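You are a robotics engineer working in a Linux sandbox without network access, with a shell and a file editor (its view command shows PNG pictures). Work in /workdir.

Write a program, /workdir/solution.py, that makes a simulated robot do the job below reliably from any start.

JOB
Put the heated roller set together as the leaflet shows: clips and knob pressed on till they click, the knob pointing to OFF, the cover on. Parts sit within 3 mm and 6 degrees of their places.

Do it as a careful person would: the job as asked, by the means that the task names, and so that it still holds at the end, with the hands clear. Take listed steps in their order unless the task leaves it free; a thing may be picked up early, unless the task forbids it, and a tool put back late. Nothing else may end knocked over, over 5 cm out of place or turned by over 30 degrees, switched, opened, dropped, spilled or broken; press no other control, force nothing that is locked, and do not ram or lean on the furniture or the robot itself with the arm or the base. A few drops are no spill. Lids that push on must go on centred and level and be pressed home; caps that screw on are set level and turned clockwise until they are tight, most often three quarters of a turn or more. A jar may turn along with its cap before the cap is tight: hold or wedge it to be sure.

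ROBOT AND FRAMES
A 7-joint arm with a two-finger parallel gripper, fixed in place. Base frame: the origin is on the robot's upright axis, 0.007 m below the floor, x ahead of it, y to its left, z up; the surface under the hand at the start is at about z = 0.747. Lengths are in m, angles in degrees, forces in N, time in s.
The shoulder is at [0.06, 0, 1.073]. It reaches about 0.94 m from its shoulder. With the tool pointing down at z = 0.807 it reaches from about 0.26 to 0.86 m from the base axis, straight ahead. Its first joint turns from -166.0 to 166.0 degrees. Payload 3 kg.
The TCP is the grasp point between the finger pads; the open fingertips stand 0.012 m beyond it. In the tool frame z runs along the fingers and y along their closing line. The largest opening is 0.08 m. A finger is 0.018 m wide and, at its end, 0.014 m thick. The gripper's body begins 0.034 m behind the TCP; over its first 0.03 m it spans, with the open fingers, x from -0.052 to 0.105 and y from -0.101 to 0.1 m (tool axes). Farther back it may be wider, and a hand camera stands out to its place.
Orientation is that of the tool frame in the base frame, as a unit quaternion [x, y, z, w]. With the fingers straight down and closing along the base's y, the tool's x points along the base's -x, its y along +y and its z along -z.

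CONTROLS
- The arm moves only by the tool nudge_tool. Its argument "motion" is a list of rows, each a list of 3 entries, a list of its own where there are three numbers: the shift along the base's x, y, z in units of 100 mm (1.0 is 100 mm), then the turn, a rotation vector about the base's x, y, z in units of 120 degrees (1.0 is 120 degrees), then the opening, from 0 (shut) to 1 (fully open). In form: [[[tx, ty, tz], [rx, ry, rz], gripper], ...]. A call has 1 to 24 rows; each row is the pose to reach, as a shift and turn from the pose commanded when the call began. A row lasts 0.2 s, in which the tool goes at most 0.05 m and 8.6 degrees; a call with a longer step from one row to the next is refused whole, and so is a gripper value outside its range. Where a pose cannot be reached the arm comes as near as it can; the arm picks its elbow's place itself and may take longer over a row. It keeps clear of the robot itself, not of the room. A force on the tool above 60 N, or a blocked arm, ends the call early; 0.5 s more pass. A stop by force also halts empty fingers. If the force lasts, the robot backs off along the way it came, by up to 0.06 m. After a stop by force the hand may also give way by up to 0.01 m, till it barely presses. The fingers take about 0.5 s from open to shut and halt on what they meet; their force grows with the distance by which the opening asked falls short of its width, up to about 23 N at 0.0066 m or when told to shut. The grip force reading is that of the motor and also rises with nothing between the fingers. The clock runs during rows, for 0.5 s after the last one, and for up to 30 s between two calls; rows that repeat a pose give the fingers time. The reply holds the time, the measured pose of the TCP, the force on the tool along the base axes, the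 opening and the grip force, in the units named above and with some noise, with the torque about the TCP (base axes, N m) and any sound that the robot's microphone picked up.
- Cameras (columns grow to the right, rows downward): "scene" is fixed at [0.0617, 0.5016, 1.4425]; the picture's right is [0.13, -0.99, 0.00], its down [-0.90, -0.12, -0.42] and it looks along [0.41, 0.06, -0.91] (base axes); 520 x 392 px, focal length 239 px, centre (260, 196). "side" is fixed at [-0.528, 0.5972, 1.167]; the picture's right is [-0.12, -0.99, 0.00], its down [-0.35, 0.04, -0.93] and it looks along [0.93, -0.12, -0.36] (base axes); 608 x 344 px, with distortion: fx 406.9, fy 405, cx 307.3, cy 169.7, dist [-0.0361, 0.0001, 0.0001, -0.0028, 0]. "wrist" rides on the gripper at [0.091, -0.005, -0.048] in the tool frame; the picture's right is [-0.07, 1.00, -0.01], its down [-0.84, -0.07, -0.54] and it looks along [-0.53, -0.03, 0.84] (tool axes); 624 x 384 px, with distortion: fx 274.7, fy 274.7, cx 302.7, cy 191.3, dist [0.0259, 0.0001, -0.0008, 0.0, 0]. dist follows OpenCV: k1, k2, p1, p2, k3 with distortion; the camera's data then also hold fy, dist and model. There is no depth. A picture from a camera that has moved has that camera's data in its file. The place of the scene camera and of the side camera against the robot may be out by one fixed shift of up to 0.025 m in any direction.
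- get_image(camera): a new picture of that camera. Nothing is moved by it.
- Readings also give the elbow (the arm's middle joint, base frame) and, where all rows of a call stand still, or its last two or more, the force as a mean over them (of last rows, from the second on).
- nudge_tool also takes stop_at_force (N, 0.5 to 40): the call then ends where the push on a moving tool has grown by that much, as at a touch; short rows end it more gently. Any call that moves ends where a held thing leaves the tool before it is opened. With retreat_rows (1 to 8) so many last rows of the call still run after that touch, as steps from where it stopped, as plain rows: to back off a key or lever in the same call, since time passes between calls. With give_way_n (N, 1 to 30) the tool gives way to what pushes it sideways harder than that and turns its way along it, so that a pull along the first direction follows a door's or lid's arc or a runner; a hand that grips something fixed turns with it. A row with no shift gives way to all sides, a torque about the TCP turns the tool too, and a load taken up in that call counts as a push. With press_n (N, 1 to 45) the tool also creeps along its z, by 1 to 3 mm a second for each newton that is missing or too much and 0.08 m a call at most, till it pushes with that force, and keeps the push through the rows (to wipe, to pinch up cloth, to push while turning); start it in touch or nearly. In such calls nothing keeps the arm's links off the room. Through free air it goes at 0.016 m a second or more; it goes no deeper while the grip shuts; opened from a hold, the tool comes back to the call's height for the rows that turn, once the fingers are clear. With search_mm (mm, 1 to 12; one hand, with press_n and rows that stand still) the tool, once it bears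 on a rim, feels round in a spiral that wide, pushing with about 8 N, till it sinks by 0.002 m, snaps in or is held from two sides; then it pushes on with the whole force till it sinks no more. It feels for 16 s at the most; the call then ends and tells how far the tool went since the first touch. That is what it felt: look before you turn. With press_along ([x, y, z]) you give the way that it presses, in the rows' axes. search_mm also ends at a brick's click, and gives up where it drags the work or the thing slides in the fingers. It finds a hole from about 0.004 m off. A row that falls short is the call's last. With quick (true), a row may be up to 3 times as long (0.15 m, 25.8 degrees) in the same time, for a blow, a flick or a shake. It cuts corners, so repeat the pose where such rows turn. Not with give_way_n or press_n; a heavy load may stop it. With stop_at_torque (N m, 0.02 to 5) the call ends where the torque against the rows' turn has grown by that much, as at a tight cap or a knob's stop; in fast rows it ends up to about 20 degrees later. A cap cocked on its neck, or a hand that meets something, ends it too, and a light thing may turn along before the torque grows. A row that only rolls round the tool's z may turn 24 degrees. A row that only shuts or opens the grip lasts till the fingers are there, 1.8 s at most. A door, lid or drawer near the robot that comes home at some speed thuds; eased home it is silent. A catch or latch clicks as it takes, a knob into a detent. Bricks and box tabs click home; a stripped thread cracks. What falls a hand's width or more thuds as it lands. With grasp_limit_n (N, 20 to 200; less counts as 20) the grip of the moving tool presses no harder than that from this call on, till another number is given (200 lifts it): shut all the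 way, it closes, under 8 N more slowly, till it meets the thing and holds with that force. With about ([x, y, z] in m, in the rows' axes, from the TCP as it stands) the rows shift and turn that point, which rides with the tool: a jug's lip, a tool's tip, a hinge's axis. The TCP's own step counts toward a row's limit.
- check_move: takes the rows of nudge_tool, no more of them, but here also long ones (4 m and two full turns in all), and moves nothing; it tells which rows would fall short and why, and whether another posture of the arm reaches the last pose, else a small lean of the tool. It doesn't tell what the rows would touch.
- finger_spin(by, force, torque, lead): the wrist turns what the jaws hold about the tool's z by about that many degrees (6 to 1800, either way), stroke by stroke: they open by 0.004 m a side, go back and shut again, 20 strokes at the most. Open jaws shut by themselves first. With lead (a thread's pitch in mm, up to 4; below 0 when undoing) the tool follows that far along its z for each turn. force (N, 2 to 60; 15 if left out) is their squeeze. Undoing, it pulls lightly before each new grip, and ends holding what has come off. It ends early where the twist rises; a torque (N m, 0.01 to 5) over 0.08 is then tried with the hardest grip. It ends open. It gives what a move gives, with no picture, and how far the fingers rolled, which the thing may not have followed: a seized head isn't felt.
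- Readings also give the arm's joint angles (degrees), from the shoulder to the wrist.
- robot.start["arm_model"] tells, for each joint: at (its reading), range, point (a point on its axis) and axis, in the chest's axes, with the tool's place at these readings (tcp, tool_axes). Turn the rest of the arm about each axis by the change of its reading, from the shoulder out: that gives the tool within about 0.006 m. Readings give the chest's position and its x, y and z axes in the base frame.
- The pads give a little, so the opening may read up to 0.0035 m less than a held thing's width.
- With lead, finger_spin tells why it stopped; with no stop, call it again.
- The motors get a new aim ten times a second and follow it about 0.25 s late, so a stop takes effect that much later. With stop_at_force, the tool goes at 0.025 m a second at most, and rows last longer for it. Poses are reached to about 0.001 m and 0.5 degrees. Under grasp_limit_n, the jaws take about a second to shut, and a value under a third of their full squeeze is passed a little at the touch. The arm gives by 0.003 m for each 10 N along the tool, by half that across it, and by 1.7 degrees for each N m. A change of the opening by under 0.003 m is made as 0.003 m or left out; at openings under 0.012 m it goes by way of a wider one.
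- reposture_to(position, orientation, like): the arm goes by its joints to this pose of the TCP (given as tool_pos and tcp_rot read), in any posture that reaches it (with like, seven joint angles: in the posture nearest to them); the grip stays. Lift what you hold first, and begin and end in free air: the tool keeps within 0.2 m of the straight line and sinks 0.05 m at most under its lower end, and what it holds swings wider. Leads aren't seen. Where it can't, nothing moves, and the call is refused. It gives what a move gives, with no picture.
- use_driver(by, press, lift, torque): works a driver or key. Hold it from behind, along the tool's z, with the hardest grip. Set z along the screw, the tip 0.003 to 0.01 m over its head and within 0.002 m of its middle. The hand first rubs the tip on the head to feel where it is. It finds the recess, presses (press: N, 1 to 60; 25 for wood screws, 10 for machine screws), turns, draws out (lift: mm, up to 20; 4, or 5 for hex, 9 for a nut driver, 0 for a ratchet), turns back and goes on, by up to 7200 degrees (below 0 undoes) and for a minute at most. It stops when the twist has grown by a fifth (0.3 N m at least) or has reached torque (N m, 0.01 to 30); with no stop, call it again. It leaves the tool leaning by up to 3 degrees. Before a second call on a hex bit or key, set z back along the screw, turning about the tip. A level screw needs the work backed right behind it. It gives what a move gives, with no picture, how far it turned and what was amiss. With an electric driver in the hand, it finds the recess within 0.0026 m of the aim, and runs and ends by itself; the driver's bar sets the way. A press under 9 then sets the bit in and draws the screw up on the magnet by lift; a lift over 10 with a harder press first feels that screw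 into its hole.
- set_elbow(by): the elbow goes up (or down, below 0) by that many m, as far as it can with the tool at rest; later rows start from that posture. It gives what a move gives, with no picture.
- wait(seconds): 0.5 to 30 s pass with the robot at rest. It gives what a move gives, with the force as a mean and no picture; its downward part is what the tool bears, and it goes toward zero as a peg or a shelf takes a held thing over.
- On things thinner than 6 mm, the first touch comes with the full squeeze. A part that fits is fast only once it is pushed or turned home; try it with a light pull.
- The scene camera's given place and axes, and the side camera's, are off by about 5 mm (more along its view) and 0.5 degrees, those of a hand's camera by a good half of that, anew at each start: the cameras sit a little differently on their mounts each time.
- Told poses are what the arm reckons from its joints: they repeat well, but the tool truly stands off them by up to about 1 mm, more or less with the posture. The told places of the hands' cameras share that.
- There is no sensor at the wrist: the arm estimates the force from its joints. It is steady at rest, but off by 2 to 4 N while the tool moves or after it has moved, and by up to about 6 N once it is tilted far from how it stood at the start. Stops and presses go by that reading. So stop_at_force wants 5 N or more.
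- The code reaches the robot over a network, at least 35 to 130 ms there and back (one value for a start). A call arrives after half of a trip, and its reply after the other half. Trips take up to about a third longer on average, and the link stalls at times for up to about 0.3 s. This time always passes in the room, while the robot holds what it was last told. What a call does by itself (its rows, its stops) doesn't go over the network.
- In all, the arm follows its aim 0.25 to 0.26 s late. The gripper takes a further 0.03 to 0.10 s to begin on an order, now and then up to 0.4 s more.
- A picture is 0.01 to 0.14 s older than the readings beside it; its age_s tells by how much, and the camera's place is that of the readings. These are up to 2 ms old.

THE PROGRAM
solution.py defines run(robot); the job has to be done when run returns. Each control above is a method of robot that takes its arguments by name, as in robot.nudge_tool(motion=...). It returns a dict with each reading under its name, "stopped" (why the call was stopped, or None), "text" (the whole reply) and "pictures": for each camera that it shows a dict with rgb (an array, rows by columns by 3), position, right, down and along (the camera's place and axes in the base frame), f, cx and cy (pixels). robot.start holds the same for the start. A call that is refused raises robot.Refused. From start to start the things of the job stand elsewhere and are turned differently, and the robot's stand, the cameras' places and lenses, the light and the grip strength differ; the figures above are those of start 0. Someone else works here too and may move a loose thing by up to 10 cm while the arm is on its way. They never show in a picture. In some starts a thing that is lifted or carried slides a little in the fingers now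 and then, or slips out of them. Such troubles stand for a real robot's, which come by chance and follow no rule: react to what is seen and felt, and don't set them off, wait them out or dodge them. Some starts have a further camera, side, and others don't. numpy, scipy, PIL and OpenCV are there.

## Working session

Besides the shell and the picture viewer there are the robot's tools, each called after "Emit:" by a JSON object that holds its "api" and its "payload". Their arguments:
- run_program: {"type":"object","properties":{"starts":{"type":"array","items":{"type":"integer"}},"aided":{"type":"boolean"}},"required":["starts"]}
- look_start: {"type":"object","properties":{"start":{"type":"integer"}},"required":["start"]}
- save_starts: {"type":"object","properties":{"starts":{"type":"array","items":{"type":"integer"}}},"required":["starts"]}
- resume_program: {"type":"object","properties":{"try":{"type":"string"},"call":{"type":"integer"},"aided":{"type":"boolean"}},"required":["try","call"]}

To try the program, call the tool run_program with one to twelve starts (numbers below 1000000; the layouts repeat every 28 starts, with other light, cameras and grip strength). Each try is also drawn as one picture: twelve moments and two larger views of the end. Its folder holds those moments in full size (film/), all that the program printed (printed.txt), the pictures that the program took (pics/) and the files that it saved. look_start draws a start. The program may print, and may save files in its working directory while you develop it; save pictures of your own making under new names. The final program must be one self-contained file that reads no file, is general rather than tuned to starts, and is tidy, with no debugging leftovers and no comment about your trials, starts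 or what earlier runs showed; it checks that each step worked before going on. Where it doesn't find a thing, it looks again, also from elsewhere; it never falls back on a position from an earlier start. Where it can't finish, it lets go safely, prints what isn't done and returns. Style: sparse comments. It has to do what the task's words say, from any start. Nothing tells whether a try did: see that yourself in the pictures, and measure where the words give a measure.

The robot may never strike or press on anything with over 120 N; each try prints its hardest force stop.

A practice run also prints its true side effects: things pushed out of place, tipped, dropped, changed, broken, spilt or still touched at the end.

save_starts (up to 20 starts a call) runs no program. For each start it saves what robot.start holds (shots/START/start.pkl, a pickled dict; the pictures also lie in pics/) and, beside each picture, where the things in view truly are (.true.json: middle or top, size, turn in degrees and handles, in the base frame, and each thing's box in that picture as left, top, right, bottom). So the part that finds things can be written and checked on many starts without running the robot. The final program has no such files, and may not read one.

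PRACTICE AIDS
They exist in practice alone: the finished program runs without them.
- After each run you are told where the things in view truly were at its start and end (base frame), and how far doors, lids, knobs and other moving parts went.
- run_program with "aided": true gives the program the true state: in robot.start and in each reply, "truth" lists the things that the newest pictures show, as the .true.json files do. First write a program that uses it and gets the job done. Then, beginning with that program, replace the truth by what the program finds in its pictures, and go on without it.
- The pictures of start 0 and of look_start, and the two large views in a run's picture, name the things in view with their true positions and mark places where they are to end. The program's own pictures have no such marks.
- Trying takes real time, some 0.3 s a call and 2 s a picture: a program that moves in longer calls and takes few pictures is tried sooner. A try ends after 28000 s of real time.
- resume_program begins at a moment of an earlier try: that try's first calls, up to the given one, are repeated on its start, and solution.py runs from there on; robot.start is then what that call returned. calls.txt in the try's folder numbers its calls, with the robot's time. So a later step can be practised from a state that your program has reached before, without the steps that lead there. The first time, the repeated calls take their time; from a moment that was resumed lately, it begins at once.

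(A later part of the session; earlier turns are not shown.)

```bash
cd /workdir/dev; cat src/60_plan.py
```

```text
# ---------------------------------------------------------------- planning

CRUISE = 0.118
INNER_RADIUS = 0.68
GRIP_DEPTH = {CLIP: -4.0, KNOB: -3.0, COVER: 3.0}
UPENDED_DEPTH = {CLIP: 15.0}
LYING_GRIP = {CLIP: 18.0, KNOB: 13.0}
TIPPING_PITCH = -55.0
LEANS = [8, -8, 15, -15, 22, -22]


def lowest(pose, gap, held=None):
    return min(hand_at(pose, gap)[:, 2].min(), held.carried(pose.p, pose.R).bottom if held else 9.0)


def at_level(pose, z):
    return Pose(at_height(pose.p, z), pose.yaw, pose.pitch)


def ranked(options):
    return sorted((o for o in options if o[0] < np.inf), key=first)


def squared(body, normal=Y):
    """A body as it ends up against flat faces with this normal. Between the pads it is centred too."""
    inside = normal @ body.R
    if body.shape.is_round:
        inside = inside * ([0, 0, 1] if abs(inside[2]) > 0.7 else [1, 1, 0])
    else:
        inside = inside * (np.abs(inside) == np.abs(inside).max())
    return body.moved(-normal * (body.middle @ normal), swing(body.R @ unit(inside), normal))


def grips(body):
    """Points to grip a body at, each with the tool's yaw, the width between the pads and the grip's skew."""
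    shape, axis = body.shape, body.R[:, 2]
    if abs(axis[2]) < 0.7:
        point = body.world(Z * LYING_GRIP.get(shape, 45.0) * MM)
        ways = [(point, heading(axis) + a) for a in (0, 180)] + [(body.middle, heading(axis) + a) for a in (90, 270)]
    else:
        depth = GRIP_DEPTH.get(shape, 6.0) if axis[2] > 0 else UPENDED_DEPTH.get(shape, 0.0)
        point = body.middle + np.sign(axis[2]) * axis * (body.size[2] / 2 - depth * MM)
        step = 15 if shape.is_round else 90 if shape is COVER else 180
        ways = [(point, heading(body.R[:, 0]) + a) for a in range(0, 360, step)]
    if shape is COVER:
        handle = 2 * shape.solids[0].half * body.scale
        return [(p, yaw + skew, handle[1 - k % 2], abs(skew))
                for k, (p, yaw) in enumerate(ways) for skew in ((0, 13, -13) if k % 2 else (0, 25, -25))]
    return [(p, yaw + skew, 2 * body.extent(toward(yaw + 90)), abs(skew))
            for p, yaw in ways for skew in ((0,) if body.spins else (0, 15, -15, 30, -30))]


def bringing(held, goal, spin):
    """The tool pose that stands a held body upright at a goal, turned by `spin` against it."""
    pitch = np.degrees(np.arctan2(-held.R[0, 2], -held.R[2, 2]))
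    yaw = heading(goal.R[:, 0]) + spin - heading(Pose(goal.p, 0, pitch).R @ held.R[:, 0])
    return Pose(goal.p - Pose(goal.p, yaw, pitch).R @ held.p, yaw, pitch)


Pick = collections.namedtuple("Pick", "cost pose opening width skew")


class Planner:
    """Chooses poses that are in reach and clear of everything. Options are tuples that begin with a cost."""

    def __init__(self, scene):
        self.scene, self.failed, self.used = scene, [], []

    def cost(self, pose, gap, bodies):
        if not pose.reachable:
            return np.inf
        room = min(clearance(pose.shifted(Z * up), gap, bodies, self.scene.ground) for up in (0, 0.03)) / MM
        strain = max(0, (pose.stretch - 0.69) / 0.005, (0.38 - pose.stretch) / 0.03)
        return np.inf if room < 1 else 25 / room + abs(pose.twist - 20) / 70 + abs(pose.pitch) / 6 + strain

    def picks(self, body, far=False, others=None):
        """The ways to take a body. The tool may lean to reach farther or to pass what stands beside it."""
        bodies, options = (self.scene.bodies(body) if others is None else others) + [body], []
        for point, yaw, width, skew in grips(body):
            outward = np.cos(np.radians(yaw - azimuth(point)))
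            leans = [0] + [26, 30] * bool(body.tilt > 45)
            if body.shape is KNOB or not body.spins or abs(outward) > 0.8 and (far or radius(point) > 0.75):
                leans += LEANS + [np.sign(outward) * lean for lean in (28, 34, 41, 46) if radius(point) > 0.78]
            for pitch in leans:
                pose = Pose(point - 0.00012 * pitch * toward(yaw) * (abs(body.tilt - 90) > 45), yaw, pitch)
                pose = pose.shifted(Z * max(0, body.bottom + 0.002 - lowest(pose, width)))
                if pose.p[2] > min(body.top + 0.006, point[2] + 0.014):
                    continue
                tried = sum(norm(q.p - pose.p) < 0.01 and abs(q.yaw - pose.yaw) < 25 for q in self.failed)
                for spare in (0.016, 0.009, 0.005):
                    opening = min(0.08, width + spare + 0.0003 * skew)
                    cost = self.cost(pose, opening, bodies)
                    options.append(Pick(cost + 3 * tried + skew / 3, pose, opening, width, skew))
                    if cost < 7 + abs(pitch) / 6:
                        break
        return ranked(options)

    def seatings(self, held, width, goal, others, chosen=None):
        """Options of cost, pose and spin that put a held body on its seat. A spin once chosen is favoured."""
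        spins = range(0, 360, 360 if held.shape is KNOB else 15 if held.shape.is_round else 180)
        return ranked((self.cost(pose, width + 0.004, others) - 10 * (spin == chosen), pose, spin)
                      for spin in spins for pose in [bringing(held, goal, spin)] if abs(pose.pitch) < 25)

    def pressings(self, goal, yaw):
        """Options of cost and pose in which the shut fingertips touch the top of a seated part."""
        others, options = [b for b in self.scene.bodies() if norm(b.p - goal.p) > 0.001], []
        for spin, pitch in itertools.product(range(0, 360, 15 if goal.shape.is_round else 180), [0] + LEANS):
            pose = Pose(at_height(goal.p, goal.top), heading(goal.R[:, 0]) + spin, pitch)
            pose = pose.shifted(pose.R @ [-0.007 * np.sign(pitch), 0, -0.012])
            options.append((self.cost(pose, 0, others) + abs(pose.yaw - yaw) / 40, pose))
        return ranked(options)

    def lowered(self, pose, held, width):
        bottom = min(held.carried(pose.p, pose.R).bottom, lowest(pose, width) - 0.002)
        return pose.shifted(Z * (self.scene.ground.height - bottom))

    def is_free(self, pose, held, width):
        down, others = held.carried(pose.p, pose.R), self.scene.bodies()
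        room = min(b.distance(at_height(down.middle, down.bottom)[None])[0] for b in others) - norm(down.size[:2]) / 2
        return room > 0 and self.cost(pose, width + 0.014, others) < np.inf

    def level_pitch(self, held):
        """The pitch nearest to straight down at which the held body would rest flat."""
        pitch = np.degrees(np.arctan2(-held.R[0, 2], -held.R[2, 2]))
        return (pitch + 47) % 90 - 47

    def spots(self, body, goal, others):
        """Free places on the table, in easy reach and on the way to the goal, the best first."""
        ground = self.scene.ground
        points = ground.grid[::3, ::3].reshape(-1, 3)
        points = points[(np.abs(radius(points) - 0.56) < 0.19) & (ground.margin(points) > 0.04)]
        if body.shape is not goal.shape:
            points = points[norm((points - body.p)[:, :2]) > 0.1]
        size = norm(body.size[:2]) / 2
        edge = ground.margin(points) - size
        room = np.min([b.distance(points) for b in others], 0) - size
        cost = (0.3 / np.clip(room, 0.01, 0.13) + 0.3 / np.clip(edge, 0.01, 0.1) + 5 * norm(points - body.p)
                + 3 * norm(points - goal.p) + 3 * (self.scene.base.distance((points + body.p) / 2) < 0.01)
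                + 25 * np.maximum(np.abs(radius(points) - 0.5) - 0.07, 0))
        order = np.argsort(cost)
        return points[order[(room[order] > 0.01) & (edge[order] > -0.01)]]

    def handiness(self, body, goal, others):
        """The cost of leaving a body like this: a lying one must be fit to be tipped up, the knob turned right."""
        axis = body.R[:, 2]
        if abs(axis[2]) > 0.7:
            return 5 * (1 - body.R[:, 0] @ goal.R[:, 0]) * (body.shape is KNOB)
        if axis @ toward(azimuth(body.p)) > -0.5:
            return np.inf
        return self.cost(Pose(body.middle + Z * 0.005, heading(-axis), 22), 0.05, others) - 5

    def rests(self, body, held, width, pitch, goal, others):
        """Options of cost and pose that set a held body down on the table with the tool at this pitch."""
        options = []
        for rank, spot in enumerate(self.spots(body, goal, others)[:80]):
            used = sum(norm((p - spot)[:2]) < 0.05 for p in self.used) * (pitch != TIPPING_PITCH)
            for twist in (0, -20, 20) if pitch == TIPPING_PITCH else range(-90, 181, 30):
                pose = self.lowered(Pose(spot, azimuth(spot) + twist, pitch), held, width)
                cost = self.handiness(held.carried(pose.p, pose.R), goal, others) + 0.3 * rank + 3 * used
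                if cost < np.inf:
                    options.append((cost + self.cost(pose, width + 0.016, others), pose))
            if sum(o[0] < 8 + abs(pitch) / 6 for o in options) >= 6:
                break
        return ranked(options)

    def transfers(self, body, goal):
        """Yields a pick, a put and the put's pitch, which is None for a put on the goal.

        The goal comes first, then tipping a lying part up, then just moving it to an easier place."""
        picks, others = self.picks(body, radius(goal.p) > 0.75), self.scene.bodies(body)
        direct = [o for o in picks if body.shape is goal.shape and body.tilt < 10 and not o.skew
                  and o.cost < picks[0].cost + 8]
        if body.shape in ROLLERS.values():
            direct = {o.pose.pitch: o for o in reversed(direct)}.values()
        pairs = [(o.cost + cost, o, put) for o in direct
                 for cost, put, _ in self.seatings(body.within(o.pose.p, o.pose.R), o.width, goal, others)[:1]]
        for _, pick, put in ranked(pairs)[:10]:
            yield pick, put, None
        tipping = [o for o in picks if body.tilt > 45 and o.pose.pitch >= 20 and not o.skew and o.cost < picks[0].cost + 12
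                   and o.pose.stretch > 0.31 - 0.0008 * min(0, o.pose.twist)
                   and (body.tilt > 135 or body.R[:, 2] @ toward(o.pose.yaw) < -0.7)]
        for pick, pitch in [(o, TIPPING_PITCH) for o in tipping[:4]] + [(o, o.pose.pitch) for o in picks[:10]]:
            held = body.within(pick.pose.p, pick.pose.R)
            for _, put in self.rests(body, held, pick.width, pitch, goal, others)[:2]:
                yield pick, put, pitch

    def in_reach(self, goal):
        """Whether a part can be held on its seat without leaning far."""
        return radius(goal.p) < 0.76 or any(abs(o.pose.pitch) < 20 and not o.skew and o.cost < 17 for o in self.picks(goal))

    def blockers(self, body):
        """The loose neighbours that keep the hand from a body, or else the base if it does."""
        scene = self.scene
        others = scene.bodies(body)
        near = [b for d, b in ranked((b.distance(body.middle[None])[0], b) for b in scene.loose if b is not body) if d < 0.15]
        for group in [[b] for b in near] + [near]:
            if self.picks(body, others=[b for b in others if b not in group]):
                return group
        return [scene.base] if self.picks(body, others=[]) else []

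    def draws(self):
        """Shifts that bring the base nearer, each after its cost and before the loose parts in its way."""
        scene, options = self.scene, []
        for angle in spread(40, 10):
            shift = -0.044 * toward(azimuth(scene.base.p) + angle)
            base = scene.base.moved(shift)
            blocking = [b for b in scene.loose if base.distance(b.middle + CUBE * b.size / 2 @ b.R.T).min() < 0.004]
            if scene.ground.margin(base.p) > 0.08:
                options.append((len(blocking) + abs(angle) / 50, shift, blocking))
        return ranked(options)

    def above(self, pose, held=None):
        """The pose raised until the hand and its load pass over everything."""
        level = max([self.scene.ground.height + CRUISE] + [b.top + 0.018 for b in self.scene.bodies()])
        return pose.shifted(Z * max(0, level - lowest(pose, 0.04, held)))

    def inward(self, pose, held):
        """The pose drawn in to easy reach. A load stays well over the table."""
        ground = self.scene.ground
        places = ground.grid[(radius(ground.grid) < INNER_RADIUS) & (ground.margins > 0.07)]
        if held and len(places):
            return pose.shifted(at_height(places[np.argmin(norm(places - pose.p))] - pose.p, 0))
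        return pose.shifted(toward(azimuth(pose.p)) * min(0, INNER_RADIUS - radius(pose.p)))

    def route(self, start, goal, held=None):
        """Up, over and along to above the goal. Long ways and turns keep away from the back of the table."""
        ends = [self.above(start, held), self.above(goal, held)]
        if norm(ends[1].p[:2] - ends[0].p[:2]) < 0.12 and abs(goal.yaw - start.yaw) < 30:
            return ends
        a, b = (self.inward(q, held) for q in ends)
        middle = (a.p + b.p) / 2
        middle += toward(azimuth(middle)) * max(0, 0.38 - radius(middle))
        middle = Pose(middle, (a.yaw + b.yaw) / 2, np.median([a.pitch, 0, b.pitch]))
        return [ends[0], a, self.above(middle, held), b, ends[1]]
```

```bash
cd /workdir/dev; cat src/70_job.py; cat build.sh; cat ed.py
```

```text
# ---------------------------------------------------------------- the job

STEPS = ([(ROLLERS[colour], [(x, y, DECK_TOP) for c, x, y in POSTS if c == colour]) for colour in ("pink", "blue", "yellow")]
         + [(CLIP, [(x, y, BODY_TOP) for x, y in BAYS]), (KNOB, [(*SHAFT, COLLAR_TOP)]), (COVER, [(0, 26, BODY_TOP)])])
ENTRY = {CLIP: RAIL_TOP, KNOB: SHAFT_TOP, COVER: DECK_TOP + 62}


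class Unfinished(Exception):
    """The job cannot go on."""


class Setback(Exception):
    """A transfer failed and has to be planned anew."""


def overview(base, offset=0.0):
    """Poses on a near and a far arc from which the wrist camera sees the whole table."""
    return [Pose(SHOULDER + r * toward(angle), angle + 3 * offset, -10)
            for r, angles in ((0.38, (-36, 0, 36)), (0.6, (42, 22, 2, -18, -36)))
            for angle in azimuth(base.p) + offset + np.array(angles)]


def around(point, floor):
    """Poses from which the wrist camera sees a place from several sides."""
    centre = at_height(SHOULDER + np.clip(radius(point), 0.36, INNER_RADIUS) * toward(azimuth(point)), floor + 0.2)
    return [Pose(centre, azimuth(point) + twist, -10) for twist in (0, -80, 80, 165)]


class Job:
    def __init__(self, robot):
        self.robot, self.arm = robot, Arm(robot)
        self.scene = self.planner = None
        self.width = 0.0
        self.to_do = {shape.name: len(places) for shape, places in STEPS}

    def first_sight(self):
        arm = self.arm
        facing = azimuth(arm.p)
        for turned in (None, 0, 25, -25, 50, -50):
            if turned is not None:
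                arm.move(Pose(SHOULDER + 0.4 * toward(facing + turned), facing + turned, -5))
            base = (find_base(arm.view(), 0.74, 0.97)
                    or find_base(View(self.robot.get_image(camera="scene")["pictures"]["scene"]), 0.74, 0.97))
            if base:
                return base
        raise Unfinished("the base was not found")

    def view_from(self, pose):
        self.arm.move(pose)
        return self.arm.view()

    def survey(self):
        """Finds the base, calibrates the wrist camera on it and finds the loose parts."""
        arm = self.arm
        for _ in range(3):
            arm.opening = 0.08
            base = self.first_sight()
            views = [self.view_from(pose) for pose in overview(base)]
            high = sorted(views, key=lambda v: -len(Outline(v, base).uv))[:4]
            base = find_base(high[0], 0.74, 0.97) or base
            base, arm.mount, quality = calibrate(high, base)
            note('coarse', base, base.scale, arm.mount, quality)  #D
            if quality < 0.5:
                continue
            facing, close = azimuth(base.p), []
            centre = base.p + Z * 0.155 - toward(facing) * max(0, radius(base.p) - 0.66)
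            for yaw, pitch, back in ((150, -15, 0), (75, 0, 0.04), (-75, -15, 0), (0, -25, 0), (0, 15, 0.08)):
                close.append(self.view_from(Pose(centre - back * toward(facing + yaw), facing + yaw, pitch)))
            base, arm.mount, quality = calibrate(close + high[:3], base)
            note('fine', base, base.scale, arm.mount, quality)  #D
            if quality > 0.5:
                break
            arm.move(Pose(SHOULDER + 0.5 * toward(facing), facing))
        else:
            raise Unfinished("the base could not be measured")
        for view in views:
            view.remount(arm.mount)
        self.scene = Scene(base, Ground(views, base))
        self.planner = Planner(self.scene)
        for any_way in (False, True):
            self.scene.search(views, any_way)
            self.scene.ground.explain(self.scene.loose)

    def move(self, *goals, **options):
        """Moves the arm and makes sure that a held part is still in the fingers."""
        arm, scene = self.arm, self.scene
        arrived = arm.move(*goals, **options)
        if scene.held and arm.stopped:
            arm.nudge(0 * Z)
        if scene.held and arm.gap < min(0.008, self.width - 0.006):
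            scene.held, scene.last_lost = None, arm.p
            raise Setback("a part slipped out of the fingers")
        return arrived

    def travel(self, goal):
        """Goes to above a pose, with the fingers wide open if they are empty."""
        arm, held = self.arm, self.scene.held
        for _ in range(3):
            clear = self.planner.above(arm.pose, held)
            if clear.p[2] > arm.p[2] + 0.005 and not self.move(clear, step=0.02):
                continue
            if not held:
                arm.opening = 0.08
            if self.move(*self.planner.route(arm.pose, goal, held)[1:], step=0.028 if held else 0.045):
                return
        raise Setback("the arm did not get through")

    def retreat(self):
        facing = azimuth(self.arm.p)
        self.travel(Pose(SHOULDER + 0.45 * toward(facing), facing))

    def look(self, doubt=False):
        """Takes a picture and brings the scene up to date with it."""
        scene, view = self.scene, self.arm.view()
        if scene.held and scene.held.shape is not COVER:
            scene.follow_held(view, doubt)
        if not scene.follow_base(view):
            back = self.arm.pose
            self.relocate_base()
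            self.travel(back)
        for body in list(scene.loose):
            scene.replace(body, scene.follow(view, body))
        scene.search([view], any_way=True)
        keep(view, scene)  #D
        return view

    def relocate_base(self):
        scene = self.scene
        for pose in sorted(overview(scene.base), key=lambda q: norm(q.p - scene.base.p)):
            self.travel(pose)
            view = self.arm.view()
            base = find_base(view, scene.ground.height, scene.base.scale)
            if base:
                ray = unit(base.p - view.eye)
                scene.base = base.moved(ray * (scene.ground.height - base.p[2]) / ray[2])
            if scene.follow_base(view) and evidence([view], scene.base, ()):
                return
        raise Unfinished("the base was lost from sight")

    def find_missing(self, shape):
        """Looks where a part was last known, and over the whole table if no part of this shape is left."""
        scene = self.scene
        poses = around(scene.last_lost, scene.ground.height) if scene.last_lost is not None else []
        if not scene.nearest(shape, self.arm.p):
            poses += overview(scene.base, 9) + overview(scene.base, -9)
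        for pose in poses:
            if scene.missing():
                self.travel(pose)
                self.look()
        scene.last_lost = None

    def plan(self, bodies, goal):
        """The first of these bodies that can be taken, with its pick and the pitch to set it down at."""
        route = self.planner.route
        for body in bodies:
            for pick, put, pitch in self.planner.transfers(body, goal):
                held = body.within(pick.pose.p, pick.pose.R)
                if self.arm.can_reach(route(self.arm.pose, pick.pose) + [pick.pose] + route(pick.pose, put, held) + [put]):
                    note('plan', body.shape.name, body, pick.pose, round((pick.opening - pick.width) / MM), pick.skew, round(pick.cost), put, pitch)  #D
                    return body, pick, pitch
                note('out of reach', pick.pose, put)  #D
        self.travel(around(bodies[0].p, self.scene.ground.height)[0])
        self.look()
        raise Setback("there is no safe way to take it")

    def grasp(self, body, pick):
        """Comes down on a body and shuts the fingers on it."""
        arm, scene, pose = self.arm, self.scene, pick.pose
        if clearance(pose, pick.opening, scene.bodies(body), scene.ground) < 0.0005:
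            raise Setback("something is in the way")
        arm.opening, self.width = pick.opening, pick.width
        if self.move(pose.shifted(Z * 0.035), step=0.02) and self.move(pose, step=0.005, stop_at_force=8):
            arm.grip(0)
            note('gripped', round((arm.gap - self.width) / MM, 1), (arm.p - pose.p) / MM, arm.force)  #D
            if -0.005 < arm.gap - pick.width < 0.003 + 0.0004 * pick.skew:
                return
            arm.grip(pick.opening)
        self.planner.failed.append(pose)
        raise Setback("the part could not be gripped")

    def pick_up(self, body, pick):
        arm, scene, pose = self.arm, self.scene, pick.pose
        self.travel(pose)
        self.look()
        seen = next(iter(scene.nearest(body.shape, body.middle)), None)
        alike = not seen or all(b.spins and (b.shape is not KNOB or b.tilt > 90) for b in (body, seen))
        turned = 0 * Z if alike else rotvec(seen.R @ body.R.T)
        if not seen or norm(seen.middle - body.middle) > 0.006 or norm(turned) > 10:
            raise Setback("the part is not where it was")
        pose = Pose(seen.middle + turn(turned) @ (pose.p - body.middle), pose.yaw + turned[2], pose.pitch)
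        self.grasp(seen, pick._replace(pose=pose))
        scene.replace(seen, None)
        scene.held = squared(seen.within(arm.p, arm.R))

    def release(self, spare):
        arm, scene = self.arm, self.scene
        body, scene.held = scene.held.carried(arm.p, arm.R), None
        arm.grip(max(self.width, arm.gap) + spare)
        return body

    def set_down(self, pitch, goal):
        """Puts the held part on a free place of the table."""
        arm, scene, planner = self.arm, self.scene, self.planner
        for _ in range(3):
            options = planner.rests(scene.held.carried(arm.p, arm.R), scene.held, self.width, pitch, goal, scene.bodies())
            pose = next((q for _, q in options[:12] if arm.can_reach(planner.route(arm.pose, q, scene.held) + [q])), None)
            if not pose:
                pitch = 0.0
                continue
            self.travel(pose)
            self.look()
            if planner.is_free(pose, scene.held, self.width):
                break
        else:
            raise Unfinished("there is no free place on the table")
        pose = planner.lowered(pose, scene.held, self.width)
        planner.used.append(pose.p)
        if self.move(pose.shifted(Z * 0.02), step=0.02):
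            self.move(pose, step=0.004, stop_at_force=8)
        scene.loose.append(resting(squared(self.release(0.014), Z), scene.ground.height))

    def insert(self, seat):
        """Lowers the held part onto its seat and lets go. False if it would not go on."""
        arm, scene = self.arm, self.scene
        lead = ENTRY.get(seat.shape, POST_TOP) * MM * seat.scale - seat.p[2]
        spin, misses = None, 0
        for _ in range(12):
            options = self.planner.seatings(scene.held, self.width, scene.on_base(seat), scene.bodies(), spin)
            if not options or misses > 3:
                return False
            _, pose, spin = options[0]
            hover = pose.shifted(Z * (lead + 0.008))
            if norm((hover.p - arm.p)[:2]) > 0.015 or abs(hover.yaw - arm.pose.yaw) > 10:
                self.travel(hover)
            elif norm(hover.p - arm.p) > 0.003:
                self.move(at_level(hover, arm.p[2]), hover, step=0.02)
            else:
                self.move(hover)
                if self.lower(pose, lead, seat.shape, feel=misses > 0):
                    self.release(0.004)
                    scene.mounted.append(seat)
                    return True
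                misses += 1
                self.move(at_level(arm.pose, hover.p[2]), step=0.01)
            self.look(doubt=misses > 0)
        return False

    def lower(self, pose, lead, shape, feel):
        """Lowers the held part to a pose and tells whether it went on far enough to be let go."""
        arm = self.arm
        enough = {CLIP: 0.006, KNOB: 0.0045, COVER: 0.004}.get(shape, 0.02)
        for _ in range(3):
            before = arm.p[2]
            self.move(pose.shifted(Z * -0.0005), step=0.004, stop_at_force=12)
            left = arm.p[2] - pose.p[2]
            note('lowered', (arm.p - pose.p) / MM, arm.force)  #D
            if left < 0.003 or before - arm.p[2] < 0.002 or left > lead - 0.003:
                break
            pose = at_level(arm.pose, pose.p[2])
        if left > enough and feel:
            arm.nudge(0 * Z, 0 * Z, press_n=8, search_mm=4)
            left = arm.p[2] - pose.p[2]
            note('felt', (arm.p - pose.p) / MM, arm.force, arm.stopped)  #D
        return left < enough

    def press_home(self, seat):
        """Presses a part on its seat with the shut fingertips."""
        arm, scene = self.arm, self.scene
        goal = scene.on_base(seat)
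        options = self.planner.pressings(goal, arm.pose.yaw)
        pose = next((q for _, q in options[:10] if arm.can_reach([self.planner.above(q), q.shifted(Z * -0.02)])), None)
        if not pose:
            raise Setback("there is no safe way to press it")
        self.travel(pose)
        arm.grip(0)
        if self.move(pose.shifted(Z * 0.02), step=0.02):
            self.move(pose.shifted(Z * -0.002), step=0.003, stop_at_force=8)
        note('touch', pose, (arm.p - pose.p) / MM, arm.force)  #D
        if arm.p[2] > pose.p[2] + 0.006:
            raise Setback("it stands too high to be pressed")
        arm.press(54)

    def confirm(self, seat):
        """Looks at a seat, if need be from several sides. A part that is not seen there counts as missing."""
        scene = self.scene
        for pose in [self.arm.pose] + around(scene.on_base(seat).p, scene.ground.height):
            self.travel(pose)
            if scene.seated(self.look(), seat):
                return
        scene.mounted.remove(seat)
        scene.last_lost = scene.on_base(seat).p
        raise Setback("the part is not on its seat")

    def transfer(self, bodies, seat):
        """Brings one of these bodies onto the seat, or else to a better place on the table."""
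        body, pick, pitch = self.plan(bodies, self.scene.on_base(seat))
        self.pick_up(body, pick)
        if pitch is not None:
            self.set_down(pitch, self.scene.on_base(seat))
        elif not self.insert(seat):
            raise Setback("the part would not go on")

    def draw_base(self, seat):
        """Slides the base a little nearer by its middle post, or first takes a part out of its way."""
        arm, scene, planner = self.arm, self.scene, self.planner
        for _, shift, blocking in planner.draws()[:1]:
            if blocking:
                return self.transfer(blocking, seat)
            middle = Body(POST, np.array([0, -2, DECK_TOP]) * MM * scene.base.scale, EYE, scene.base.scale)
            middle = next((m for m in scene.mounted if norm(m.p - middle.p) < 0.001), middle)
            handle = scene.on_base(middle)
            for pick in planner.picks(handle)[:1]:
                self.travel(pick.pose)
                self.look()
                if norm(scene.on_base(middle).p - handle.p) < 0.003:
                    self.grasp(handle, pick)
                    start = arm.p
                    self.move(pick.pose.shifted(shift), step=0.004, stop_at_force=30)
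                    note('drawn', (arm.p - start) / MM, arm.force)  #D
                    scene.base = scene.base.moved(at_height(arm.p - start, 0))
                    arm.grip(pick.opening)
                    self.travel(arm.pose)
                    self.look()
                return
        raise Unfinished("the base is out of reach")

    def fetch(self, seat):
        """Takes the next step toward filling a seat. If no such part can be taken, its neighbours make room."""
        scene = self.scene
        if abs(self.arm.joints[2]) > 55:
            self.retreat()
            self.arm.reposture()
        self.find_missing(seat.shape)
        goal = scene.on_base(seat)
        parts = scene.nearest(seat.shape, self.arm.p, goal.p)
        if not parts:
            raise Unfinished(f"no {seat.shape.name} was found")
        if not self.planner.in_reach(goal):
            return self.draw_base(seat)
        if not any(self.planner.picks(part) for part in parts):
            parts = self.planner.blockers(parts[0]) or parts
        return self.draw_base(seat) if scene.base in parts else self.transfer(parts, seat)

    def mount(self, seat):
        arm, scene = self.arm, self.scene
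        clicks, trouble = arm.clicks, "it was moved too often"
        self.planner.used.clear()
        for _ in range(20):
            try:
                if scene.held:
                    self.set_down(self.planner.level_pitch(scene.held), scene.on_base(seat))
                if seat not in scene.mounted:
                    clicks = arm.clicks
                    self.fetch(seat)
                if seat in scene.mounted:
                    self.confirm(seat)
                    if seat.shape not in (CLIP, KNOB) or arm.clicks > clicks:
                        return
                    self.press_home(seat)
                    trouble = "it did not click"
            except Setback as setback:
                trouble = setback
                note('SETBACK', seat.shape.name, setback)  #D
        raise Unfinished(f"the {seat.shape.name} could not be put on: {trouble}")

    def assemble(self):
        self.survey()
        base = self.scene.base
        for shape, places in STEPS:
            seats = [Body(shape, np.array(place) * MM * base.scale, EYE, base.scale) for place in places]
            for seat in sorted(seats, key=lambda s: -radius(self.scene.on_base(s).p)):
                self.mount(seat)
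                self.to_do[shape.name] -= 1

    def withdraw(self):
        """Lets go of whatever is still held and takes the hand clear."""
        scene = self.scene
        with contextlib.suppress(Setback, Unfinished, self.robot.Refused):
            if scene and scene.held:
                self.set_down(self.planner.level_pitch(scene.held), scene.base)
        with contextlib.suppress(Setback, self.robot.Refused):
            if scene:
                self.retreat()


def run(robot):
    job = Job(robot)
    try:
        job.assemble()
        print("The roller set is put together.")
    except (Unfinished, robot.Refused) as trouble:
        left = ", ".join(f"{count} x {name}" for name, count in job.to_do.items() if count)
        print(f"Stopped because {trouble}. Not put on: {left}.")
    job.withdraw()
#!/bin/bash
# build.sh [final] [extra.py]
cd /workdir/dev
if [ "$1" = final ]; then cat src/*.py | grep -v '#D$' > ../solution.py; else cat src/*.py $1 wrap.py > ../solution.py; fi
python -m py_compile ../solution.py && wc -l ../solution.py
def sub(f,a,b,cnt=1):
    import glob; f=glob.glob(f'/workdir/dev/src/{f}*')[0]
    s=open(f).read(); assert a in s,(f,a); open(f,'w').write(s.replace(a,b,cnt))
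def block(f,a,b,new):
    import glob; f=glob.glob(f'/workdir/dev/src/{f}*')[0]
    s=open(f).read(); i=s.index(a); j=s.index(b,i) if b else len(s); open(f,'w').write(s[:i]+new+s[j:])
```

```bash
cd /workdir/dev; cat ds.py; echo ------; cat tdet.py; echo -----; cat wrap.py; echo -----; cat ev.sh; echo ----; cat t2.py; echo ----; cat show.py; echo; cat mkres.py; ls /workdir; nproc
```

```text
from common import *
import glob as _g
from scipy.spatial import ConvexHull
exec(''.join(open(f).read() for f in sorted(_g.glob('/workdir/dev/src/*.py'))))
STARTS=[2,3,5,6,10,11,13,19,20,24,27,31]
def data(s,kinds,run=7):
    L=pickle.load(open(f'/workdir/runs/{run:03d}_start{s}/log.pkl','rb'))
    return [View(r['pictures']['wrist'],(np.array(r['pose']['tool_pos']),Rotation.from_quat(r['pose']['tcp_rot']).as_matrix()),r['pose']['finger_gap']) for n,r in L if n in kinds]
def tbase(s,shape):
    t=[t for t in truth(s) if 'base' in t['name']][0]
    c=[t for t in truth(s) if 'cover' in t['name']][0]
    return Body(shape,t['centre'][:2]+[t['foot_top_z'][0]],turn(Z*t['yaw']),(t['size'][0]+t['size'][1]+c['size'][0])/(.260+.188+.2456))
def overlay(view,bodies,others=(),zoom=3,half=None,centre=None,size=None):
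    im=(255*(view.rgb/255)**.7).astype(np.uint8)
    if half is None: M=np.array([[zoom,0,0],[0,zoom,0.]]); sz=(int(im.shape[1]*zoom),int(im.shape[0]*zoom))
    else:
        c=view.project(bodies[0].middle if centre is None else centre); zoom=size/2/half
        M=np.array([[-zoom,0,size/2+c[0]*zoom],[0,-zoom,size/2+c[1]*zoom]]); sz=(size,size)
    im=cv2.warpAffine(im,M,sz,flags=cv2.INTER_CUBIC)
    for b in bodies:
        o=Outline(view,b,[q for q in list(bodies)+list(others) if q is not b])
        if len(o.uv)==0: continue
        off,w=o.match(2.)
        for uv,d,k in zip(o.uv@M[:,:2].T+M[:,2],off,w):
            cv2.circle(im,(int(uv[0]*16),int(uv[1]*16)),12,(0,255,0) if abs(d)<1.2 and k>.3 else (255,0,0),-1,cv2.LINE_AA,4)
    return im
def sview(s,cam='wrist'):
    st=load(s); p=st['pictures'].get(cam)
    if p is None: return None
    return View(p,(np.array(st['tool_pos']),Rotation.from_quat(st['tcp_rot']).as_matrix()),st['finger_gap']) if cam=='wrist' else View(p)
def tbodies(s):
    b=tbase(s,BASE); out=[b]
    for t in truth(s):
        n=t['name']; R=turn(Z*t['yaw']); c=np.array(t['centre'])
        if 'base' in n: continue
        if 'clip' in n: R=R@turn(X*90); out.append(Body(CLIP,c-R@Z*.017*b.scale,R,b.scale))
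        else: out.append(Body(KNOB if 'knob' in n else COVER if 'cover' in n else ROLLERS[n.split()[0]],at_height(c,b.p[2]),R,b.scale))
    return out
def pixrays(v):
    h,w=v.rgb.shape[:2]; uv=np.stack(np.meshgrid(np.arange(w),np.arange(h)),-1).reshape(-1,1,2).astype(float)
    K=np.array([[v.focal[0],0,v.centre[0]],[0,v.focal[1],v.centre[1]],[0,0,1]])
    xy=cv2.undistortPoints(uv,K,v.dist)[:,0]
    return unit(np.c_[xy,np.ones(len(xy))]@v.axes.T)
def note(*a): pass
SH={s.name:s for s in [BASE,*PARTS]}
class Run:
    def __init__(s,name):
        s.dir=glob.glob(f'/workdir/runs/{name}')[0]; s.start,s.log,s.kept=pickle.load(open(s.dir+'/log.pkl','rb')); s.kept=[k for k in s.kept if s.log[k[0]-1][0]=='get_image']
    def pose(s,n):
        for k in range(n-1,-1,-1):
            if 'tool_pos' in s.log[k][2]: return s.log[k][2]
        return s.start
    def view(s,n):
        "n = call number (1-based) of a get_image"
        (c,p),=s.log[n-1][2]['pictures'].items(); p={**p,'rgb':cv2.imdecode(p['rgb'],1)}; r=s.pose(n)
        if c!='wrist': return View(p)
        v=View(p,(np.array(r['tool_pos']),Rotation.from_quat(r['tcp_rot']).as_matrix()),r['finger_gap']); v.bodies=[]
        for k in s.kept:
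            if k[0]==n: v.eye,v.axes=k[1:3]; v.bodies=[Body(SH[a],*b) for a,*b in k[3]]; v.held=k[4]
        return v
    def pics(s): return [k+1 for k,l in enumerate(s.log) if l[0]=='get_image']
    def truth(s,n,name=''): return [t for t in s.log[n-1][2].get('truth',[]) if name in t['name']]
def survey_of(r):
    "overview views (remounted), base"
    K=r.kept[0]; v=r.view(K[0]); R=v.tool[1]
    mount=np.r_[(v.eye-v.told[0])@R, rotvec(v.axes@v.told[1].T)@R]
    V=[r.view(n) for n in r.pics() if n<K[0]]; V=[w for w in V if w.tool][-13:]
    for w in V: w.remount(mount)
    return V[:8],V[8:],v.bodies[0]
def scene_at(r,n):
    V,C,base=survey_of(r); sc=Scene(base,Ground(V,base)); sc.ground.explain(r.view(r.kept[0][0]).bodies)
    v=r.view(max(K[0] for K in r.kept if K[0]<=n)); b=sc.base=v.bodies[0]
    rest=v.bodies[1:-1] if v.held else v.bodies[1:]
    on=[q for q in rest if q.bottom>b.p[2]+.02]
    sc.mounted=[q.within(b.p,b.R) for q in on]; sc.loose=[q for q in rest if q not in on]; sc.held=v.bodies[-1].within(*v.tool) if v.held else None
    return sc
def groundpic(sc,k=5):
    g=sc.ground; im=np.zeros(g.bare.shape+(3,),np.uint8); im[g.margins>0]=(90,90,90); im[g.bare]=(170,170,170); im[...,0]=np.where(g.rise>0,80+np.clip(g.rise*600,0,175),im[...,0])
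    im=cv2.resize(im,None,fx=k,fy=k,interpolation=cv2.INTER_NEAREST)
    for b in sc.bodies():
        P=b.middle+CUBE*b.size/2@b.R.T; uv=(((P-SHOULDER)[:,1::-1]+g.SPAN)/g.CELL+.5)*k
        cv2.polylines(im,[cv2.convexHull(uv.astype(np.int32))],True,(0,160,0) if b.shape is CLIP else (0,0,255),1)
    return im[::-1,::-1][15*k:135*k,25*k:225*k]
------
from ds import *
import ds,time,sys
from multiprocessing import Pool
cal=pickle.load(open('cal.pkl','rb'))
def one(job):
    if isinstance(job,int):
        s=job; V=data(s,['survey']); [v.remount(cal[s][3]) for v in V]; base=Body(BASE,*cal[s][:3]); T=[(t.shape.name,t.middle) for t in tbodies(s)]
    else:
        r=Run(job); V,C,base=survey_of(r); s=int(job.split('start')[1]); T=[(t.shape.name,t.middle) for t in tbodies(s%28)]
    t0=time.time(); N=[]; ds.note=lambda *a:N.append(a)
    sc=Scene(base,Ground(V,base)); sc.search(V,False); m=len(sc.missing()); sc.ground.explain(sc.loose); sc.search(V,True); out=[]
    for b in sc.loose:
        d=min(norm((c-b.middle)[:2]) for n,c in T if n==b.shape.name)
        if d>.004: out.append((b.shape.name,round(d*1e3)))
    lo={}
    for a in N: lo[a[1][:4]]=min(lo.get(a[1][:4],9),round(float(a[2]),2))
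    print(job,m,{k.name:v for k,v in sc.missing().items()},out,list(lo.values()),round(time.time()-t0,1))
if __name__=='__main__':
    Pool(2).map(one,(STARTS if '7' in sys.argv[1:] else [])+[os.path.basename(d) for a in sys.argv[1:] for d in sorted(glob.glob(f'/workdir/runs/{a}_*'))],1)
-----


# ---- dev wrapper
import pickle, time, re, traceback
LOG, NOTES, KEPT = [], [], []
def _fmt(x):
    if isinstance(x, Body): return 'B(%.4f %.4f %.4f t%.0f y%.0f)' % (*x.middle, x.tilt, heading(x.R[:, 0]))
    if isinstance(x, Pose): return 'P(r%.2f az%.0f z%.3f tw%.0f p%.0f)' % (radius(x.p), azimuth(x.p), x.p[2], x.twist, x.pitch)
    if isinstance(x, np.ndarray): return '[' + ' '.join(('%.1f' if np.abs(x).max() > .02 and len(x) < 6 else '%.3f') % v for v in x) + ']'
    if isinstance(x, (float, np.floating)): return '%.3g' % x
    return str(x)
def note(*a): NOTES.append('%d ' % len(LOG) + ' '.join(map(_fmt, a)))
def sound(t): return ' '.join(l for l in t.split('\n') if re.search('click|thud|sound|crack', l))[:100]
def keep(view, scene): KEPT.append((len(LOG), view.eye, view.axes, [(b.shape.name, b.p, b.R, b.scale) for b in scene.bodies(view=view)], bool(scene.held)))
class _Proxy:
    def __init__(s, r): s.r, s.start, s.Refused = r, r.start, r.Refused
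    def __getattr__(s, n):
        def f(**k):
            try: out = getattr(s.r, n)(**k)
            except s.r.Refused as e: note('REFUSED', n, e); raise
            LOG.append((n, k, {**out, 'pictures': {c: {**p, 'rgb': cv2.imencode('.png', p['rgb'])[1]} for c, p in out.get('pictures', {}).items()}}))
            if out.get('heard'): note('HEARD', out['heard'])
            return out
        return f
_run = run
def run(robot):
    t0 = time.time(); c0 = time.process_time()
    try: _run(_Proxy(robot))
    except Exception: print(traceback.format_exc()[-900:])
    note('real %.0f cpu %.0f' % (time.time() - t0, time.process_time() - c0))
    open('notes.txt', 'w').write('\n'.join(NOTES) + '\n')
    pickle.dump((robot.start, LOG, KEPT), open('log.pkl', 'wb'))
-----
#!/bin/bash
for d in /workdir/runs/$1_*; do echo "$(basename $d): $(grep -E 'SETBACK|SLID|thud| lost [a-z]|felt|REFUSED|out of reach|real' $d/notes.txt | sed -E 's/ B\(.*//; s/ P\(.*//; s/felt.*/felt/; s/SETBACK //; s/the part is not where it was/moved/; s/a part slipped out of the fingers/DROP/; s/the part would not go on/NOGO/; s/base lost ([0-9.]+).*/base\1/' | head -${2:-30} | tr '\n' ';')"; done
----
from ds import *
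import sys
r=Run(sys.argv[1])
for n in range(int(sys.argv[2]),int(sys.argv[3])+1):
    c,k,o=r.log[n-1]
    if c!='nudge_tool': print(n,c); continue
    a=Arm.__new__(Arm); a.clicks=0; a.read(o); print(n,len(k['motion']),'open %.1f'%(k['motion'][-1][2]*80),'r%.2f z%.1f tw%.0f p%.0f'%(radius(a.p),(a.p[2]-r.kept[0][3][0][1][2])/MM,a.pose.twist,a.pose.pitch),'gap',a.gap,a.force,str(a.stopped)[17:60])
----
from ds import *
import sys
r=Run(sys.argv[1]); ims=[]
for a in sys.argv[2:]:
    n=max(k for k in r.pics() if k<=int(a.rstrip('r'))); v=r.view(n)
    im=np.ascontiguousarray(overlay(v,[] if a[-1]=='r' else v.bodies,zoom=1.1)[::-1,::-1]); cv2.putText(im,str(n),(5,20),0,.7,(255,255,0),2); ims.append(im)
save('a.png',grid(ims,2))

"mkres.py RUN:CALL ... -> xres.py: state for resume_program (dev only)"
from ds import *
import sys,base64,zlib
S=[]
for a in sys.argv[1:]:
    name,n=a.split(':'); n=int(n); r=Run(name); sc=scene_at(r,n); v=r.view(r.kept[0][0]); R=v.tool[1]
    mount=np.r_[(v.eye-v.told[0])@R, rotvec(v.axes@v.told[1].T)@R]; f=lambda b:(b.shape.name,b.p.tolist(),b.R.tolist(),float(b.scale))
    S.append((list(r.pose(n)['tool_pos']),mount.tolist(),np.packbits(sc.ground.bare).tobytes(),f(sc.base),[f(b) for b in sc.mounted],[f(b) for b in sc.loose]))
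    print(a,len(sc.mounted),[b.shape.name for b in sc.loose])
open('xres.py','w').write('''
import base64, zlib, pickle
_S = pickle.loads(zlib.decompress(base64.b64decode(%r)))
def _survey(self):
    _, mount, bare, base, mounted, loose = min(_S, key=lambda s: norm(self.arm.p - s[0]))
    SH = {s.name: s for s in [BASE, *PARTS]}; B = lambda b: Body(SH[b[0]], np.array(b[1]), np.array(b[2]), b[3])
    base = B(base); g = Ground([], base); g.bare = np.unpackbits(np.frombuffer(bare, np.uint8))[:g.bare.size].reshape(g.bare.shape) > 0; g.explain([])
    self.arm.mount = np.array(mount); self.scene = Scene(base, g); self.planner = Planner(self.scene)
    self.scene.mounted, self.scene.loose = [B(b) for b in mounted], [B(b) for b in loose]; self.scene.last_lost = self.arm.p
    self.travel(self.arm.pose); self.look()
    _hook(self)
def _hook(self): pass
_mount = Job.mount
Job.survey = _survey
Job.mount = lambda self, seat: any(norm(m.p - seat.p) < .002 for m in self.scene.mounted) or _mount(self, seat)
'''%base64.b64encode(zlib.compress(pickle.dumps(S))))
__pycache__
dev
pics
runs
shots
solution.py
start0
tmp
2
```

```bash
cd /workdir/dev; awk '$1>=470' ../runs/016_start55/notes.txt | cut -c1-200 | head -90
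```

```text
470 plan knob B(0.5606 0.1297 0.7477 t0 y-19) P(r0.52 az15 z0.758 tw101 p0) 16 0 4 P(r0.57 az24 z0.790 tw70 p-0) None
475 gripped -1.6 [-0.0 0.7 -0.0] [-1.8 0.6 -0.7]
478 held [-1.3 -0.1 -0.7] 0.2 [2.1 -0.1 -2.9] 4.4 [0.0, 0.97, 0.94] 1.4
480 held [-1.3 0.1 -0.6] 0.6 [0.2 0.1 -1.5] 2.5 [0.15, 1.0, 1.0] 1.3
482 halt stopped in row 5: the force on the tool changed by as much as was asked; the commanded pos [-0.2 -0.8 7.6] [-0.9 -0.4 1.5]
483 lowered [-0.1 -0.8 7.2] [-0.9 -2.6 1.4]
485 held [-1.3 -0.2 -0.7] 0.6 [0.3 -0.2 -1.7] 2.8 [0.17, 1.0, 1.0] 1.3
485 SLID
487 HEARD snap
487 lowered [-0.3 -0.3 -0.5] [-1.8 -2.6 0.7]
491 seated 1.53 [0.3 -0.5 -0.0] 0.242 1
492 plan cover B(0.7594 0.0520 0.7880 t0 y20) P(r0.70 az4 z0.833 tw16 p0) 16 0 4 P(r0.62 az35 z0.863 tw103 p0) None
497 gripped 0.4 [0.5 0.3 -0.3] [-1.5 0.1 0.6]
500 base lost 0.006 249 0.823 0.416
500 base lost 0.015 249 0.823 0.416
500 base lost 0.05 250 0.84 0.422
500 base lost 0.11 250 0.828 0.42
504 halt stopped in row 19: the force on the tool changed by as much as was asked; the commanded po [1.2 0.1 6.6] [-1.2 -1.2 -0.8]
505 lowered [0.7 -0.7 6.3] [-0.6 -0.8 -2.2]
506 halt stopped in row 2: the force on the tool changed by as much as was asked; the commanded pos [0.5 0.6 6.6] [-0.8 0.8 -2.8]
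507 lowered [-0.5 0.4 6.2] [-0.3 0.2 -2.8]
509 base lost 0.006 229 0.734 0.242
509 base lost 0.015 229 0.734 0.242
509 base lost 0.05 232 0.75 0.264
509 base lost 0.11 228 0.746 0.274
511 halt stopped in row 19: the force on the tool changed by as much as was asked; the commanded po [0.5 0.1 6.4] [-2.2 -0.2 -2.2]
512 lowered [0.5 0.3 5.9] [-0.8 0.5 -4.3]
513 halt stopped in row 2: the force on the tool changed by as much as was asked; the commanded pos [0.1 0.3 6.4] [-0.7 0.0 -2.9]
514 lowered [0.0 0.3 5.9] [-1.0 0.1 -3.9]
515 felt [-2.5 -3.4 7.3] [-1.3 1.1 -1.7] stopped in row 2: it sank and bears again, or is held from two sides; the commanded pose is now the measured one
517 base lost 0.006 239 0.762 0.287
517 base lost 0.015 234 0.786 0.314
517 base lost 0.05 223 0.695 -0.0362
517 base lost 0.11 208 0.543 -0.0464
519 halt stopped in row 19: the force on the tool changed by as much as was asked; the commanded po [1.1 -0.1 6.4] [-2.0 -1.2 -1.5]
520 lowered [1.0 0.0 5.9] [-2.2 0.0 -3.6]
521 halt stopped in row 2: the force on the tool changed by as much as was asked; the commanded pos [0.1 0.3 6.4] [-1.2 -0.9 -1.6]
522 lowered [-0.3 0.3 6.1] [-0.6 -0.7 -3.3]
523 felt [-2.5 -1.7 7.2] [-0.9 0.9 -1.9] stopped in row 2: it sank and bears again, or is held from two sides; the commanded pose is now the measured one
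525 base lost 0.006 229 0.821 0.366
525 base lost 0.015 229 0.821 0.366
525 base lost 0.05 227 0.811 0.342
525 base lost 0.11 229 0.821 0.366
527 halt stopped in row 19: the force on the tool changed by as much as was asked; the commanded po [0.2 0.5 6.4] [-0.8 0.0 -3.0]
528 lowered [0.3 0.4 5.9] [-1.0 -0.1 -3.4]
529 halt stopped in row 2: the force on the tool changed by as much as was asked; the commanded pos [0.0 0.2 6.4] [-0.8 0.5 -2.7]
530 lowered [-0.1 0.2 5.9] [-0.7 0.8 -3.4]
531 felt [-3.1 1.0 5.5] [-2.8 4.6 -3.8] stopped in row 2: it sank and bears again, or is held from two sides; the commanded pose is now the measured one
533 base lost 0.006 268 0.851 0.629
533 SETBACK cover the part would not go on
539 halt stopped in row 6: the force on the tool changed by as much as was asked; the commanded pos [0.1 0.8 6.6] [-1.6 0.2 -3.9]
542 plan cover B(0.2803 0.6089 0.7880 t0 y100) P(r0.65 az70 z0.833 tw-60 p0) 16 0 5 P(r0.62 az35 z0.863 tw10 p-0) None
548 gripped 0.9 [-0.2 -0.1 -0.5] [-1.2 -0.2 -0.2]
555 halt stopped in row 19: the force on the tool changed by as much as was asked; the commanded po [-0.2 0.2 6.2] [-1.8 0.2 -1.6]
556 lowered [-0.1 0.3 5.7] [-1.3 0.4 -1.8]
557 halt stopped in row 2: the force on the tool changed by as much as was asked; the commanded pos [0.4 0.0 6.0] [-2.0 -0.2 -3.4]
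558 lowered [0.1 0.2 5.5] [-2.1 0.0 -3.7]
562 halt stopped in row 19: the force on the tool changed by as much as was asked; the commanded po [0.5 0.3 6.0] [-1.2 0.0 -2.1]
563 lowered [-0.6 0.6 5.2] [-1.8 0.4 -2.7]
564 halt stopped in row 2: the force on the tool changed by as much as was asked; the commanded pos [0.9 0.2 5.8] [-1.1 -0.2 -2.7]
565 lowered [0.9 0.2 5.4] [-1.3 0.1 -2.6]
566 felt [-0.5 -3.2 5.3] [-0.9 0.1 1.3] stopped in row 2: it sank and bears again, or is held from two sides; the commanded pose is now the measured one
570 lowered [0.4 0.9 4.8] [-4.7 -3.2 4.9]
571 halt stopped in row 2: the force on the tool changed by as much as was asked; the commanded pos [0.0 0.2 5.3] [-0.6 1.0 -3.2]
572 lowered [0.1 0.1 4.8] [-0.1 0.5 -2.6]
573 felt [-7.2 -4.2 3.6] [-1.0 -3.2 8.6] None
577 base lost 0.006 241 0.722 0.549
577 seated 1.49 [-0.8 -1.6 -0.0] 0.226 0.969
578 real 1549 cpu 143
```

```bash
cd /workdir/dev; awk '$1>=395 && $1<=440' ../runs/016_start54/notes.txt | cut -c1-200 | head -50
```

```text
398 seated 1.55 [-0.5 -0.4 0.0] 0.821 0.886
399 plan knob B(0.4852 0.1062 0.7371 t0 y-58) P(r0.44 az14 z0.748 tw63 p0) 16 0 4 P(r0.51 az29 z0.778 tw60 p-0) None
404 gripped -1.2 [0.3 -0.1 0.4] [-0.7 -1.0 -0.8]
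407 held [-0.8 -0.2 0.1] -0.4 [-0.8 -0.2 0.0] -0.3 [0.39, 0.91, 0.91] 0.5
409 held [-0.6 -0.1 -0.3] -0.1 [-0.1 -0.1 -0.6] 0.6 [0.3, 1.0, 1.0] 0.6
411 halt stopped in row 5: the force on the tool changed by as much as was asked; the commanded pos [-0.1 -0.4 7.4] [-2.1 -0.1 -0.5]
412 lowered [-0.0 -0.4 6.9] [-2.1 -0.2 -0.5]
414 held [-0.6 0.1 -0.1] 0.7 [0.3 0.0 -0.6] 1.9 [0.49, 1.0, 0.97] 0.5
416 halt stopped in row 5: the force on the tool changed by as much as was asked; the commanded pos [0.4 -0.4 7.4] [0.4 -0.3 -0.5]
417 lowered [0.4 -0.3 6.9] [0.1 -0.3 -0.4]
418 felt [0.2 -1.1 0.7] [-0.6 -1.9 0.8] stopped in row 2: it sank and bears again, or is held from two sides; the commanded pose is now the measured one
422 seated 1.56 [-0.1 0.2 -0.0] -0.284 1
427 halt stopped in row 8: the force on the tool changed by as much as was asked; the commanded pos [0.2 0.7 3.5] [-4.3 1.0 7.1]
427 touch P(r0.51 az29 z0.787 tw60 p0) [0.2 0.7 1.5] [-4.3 1.0 7.1]
428 press 88.7 [-1.4 0.6 10.1] 0
429 press 88.6 [-4.3 -1.2 21.1] 0
430 press 88.5 [-5.2 -1.6 30.0] 0
431 press 88.3 [-7.0 -4.6 40.5] 0
432 HEARD snap
432 press 87.6 [-8.5 -3.6 49.2] 1
436 seated 1.56 [0.2 -0.4 0.0] -1.98 1
437 plan cover B(0.7556 0.0342 0.7766 t0 y74) P(r0.70 az3 z0.821 tw-19 p0) 16 0 5 P(r0.58 az40 z0.850 tw4 p0) None
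```

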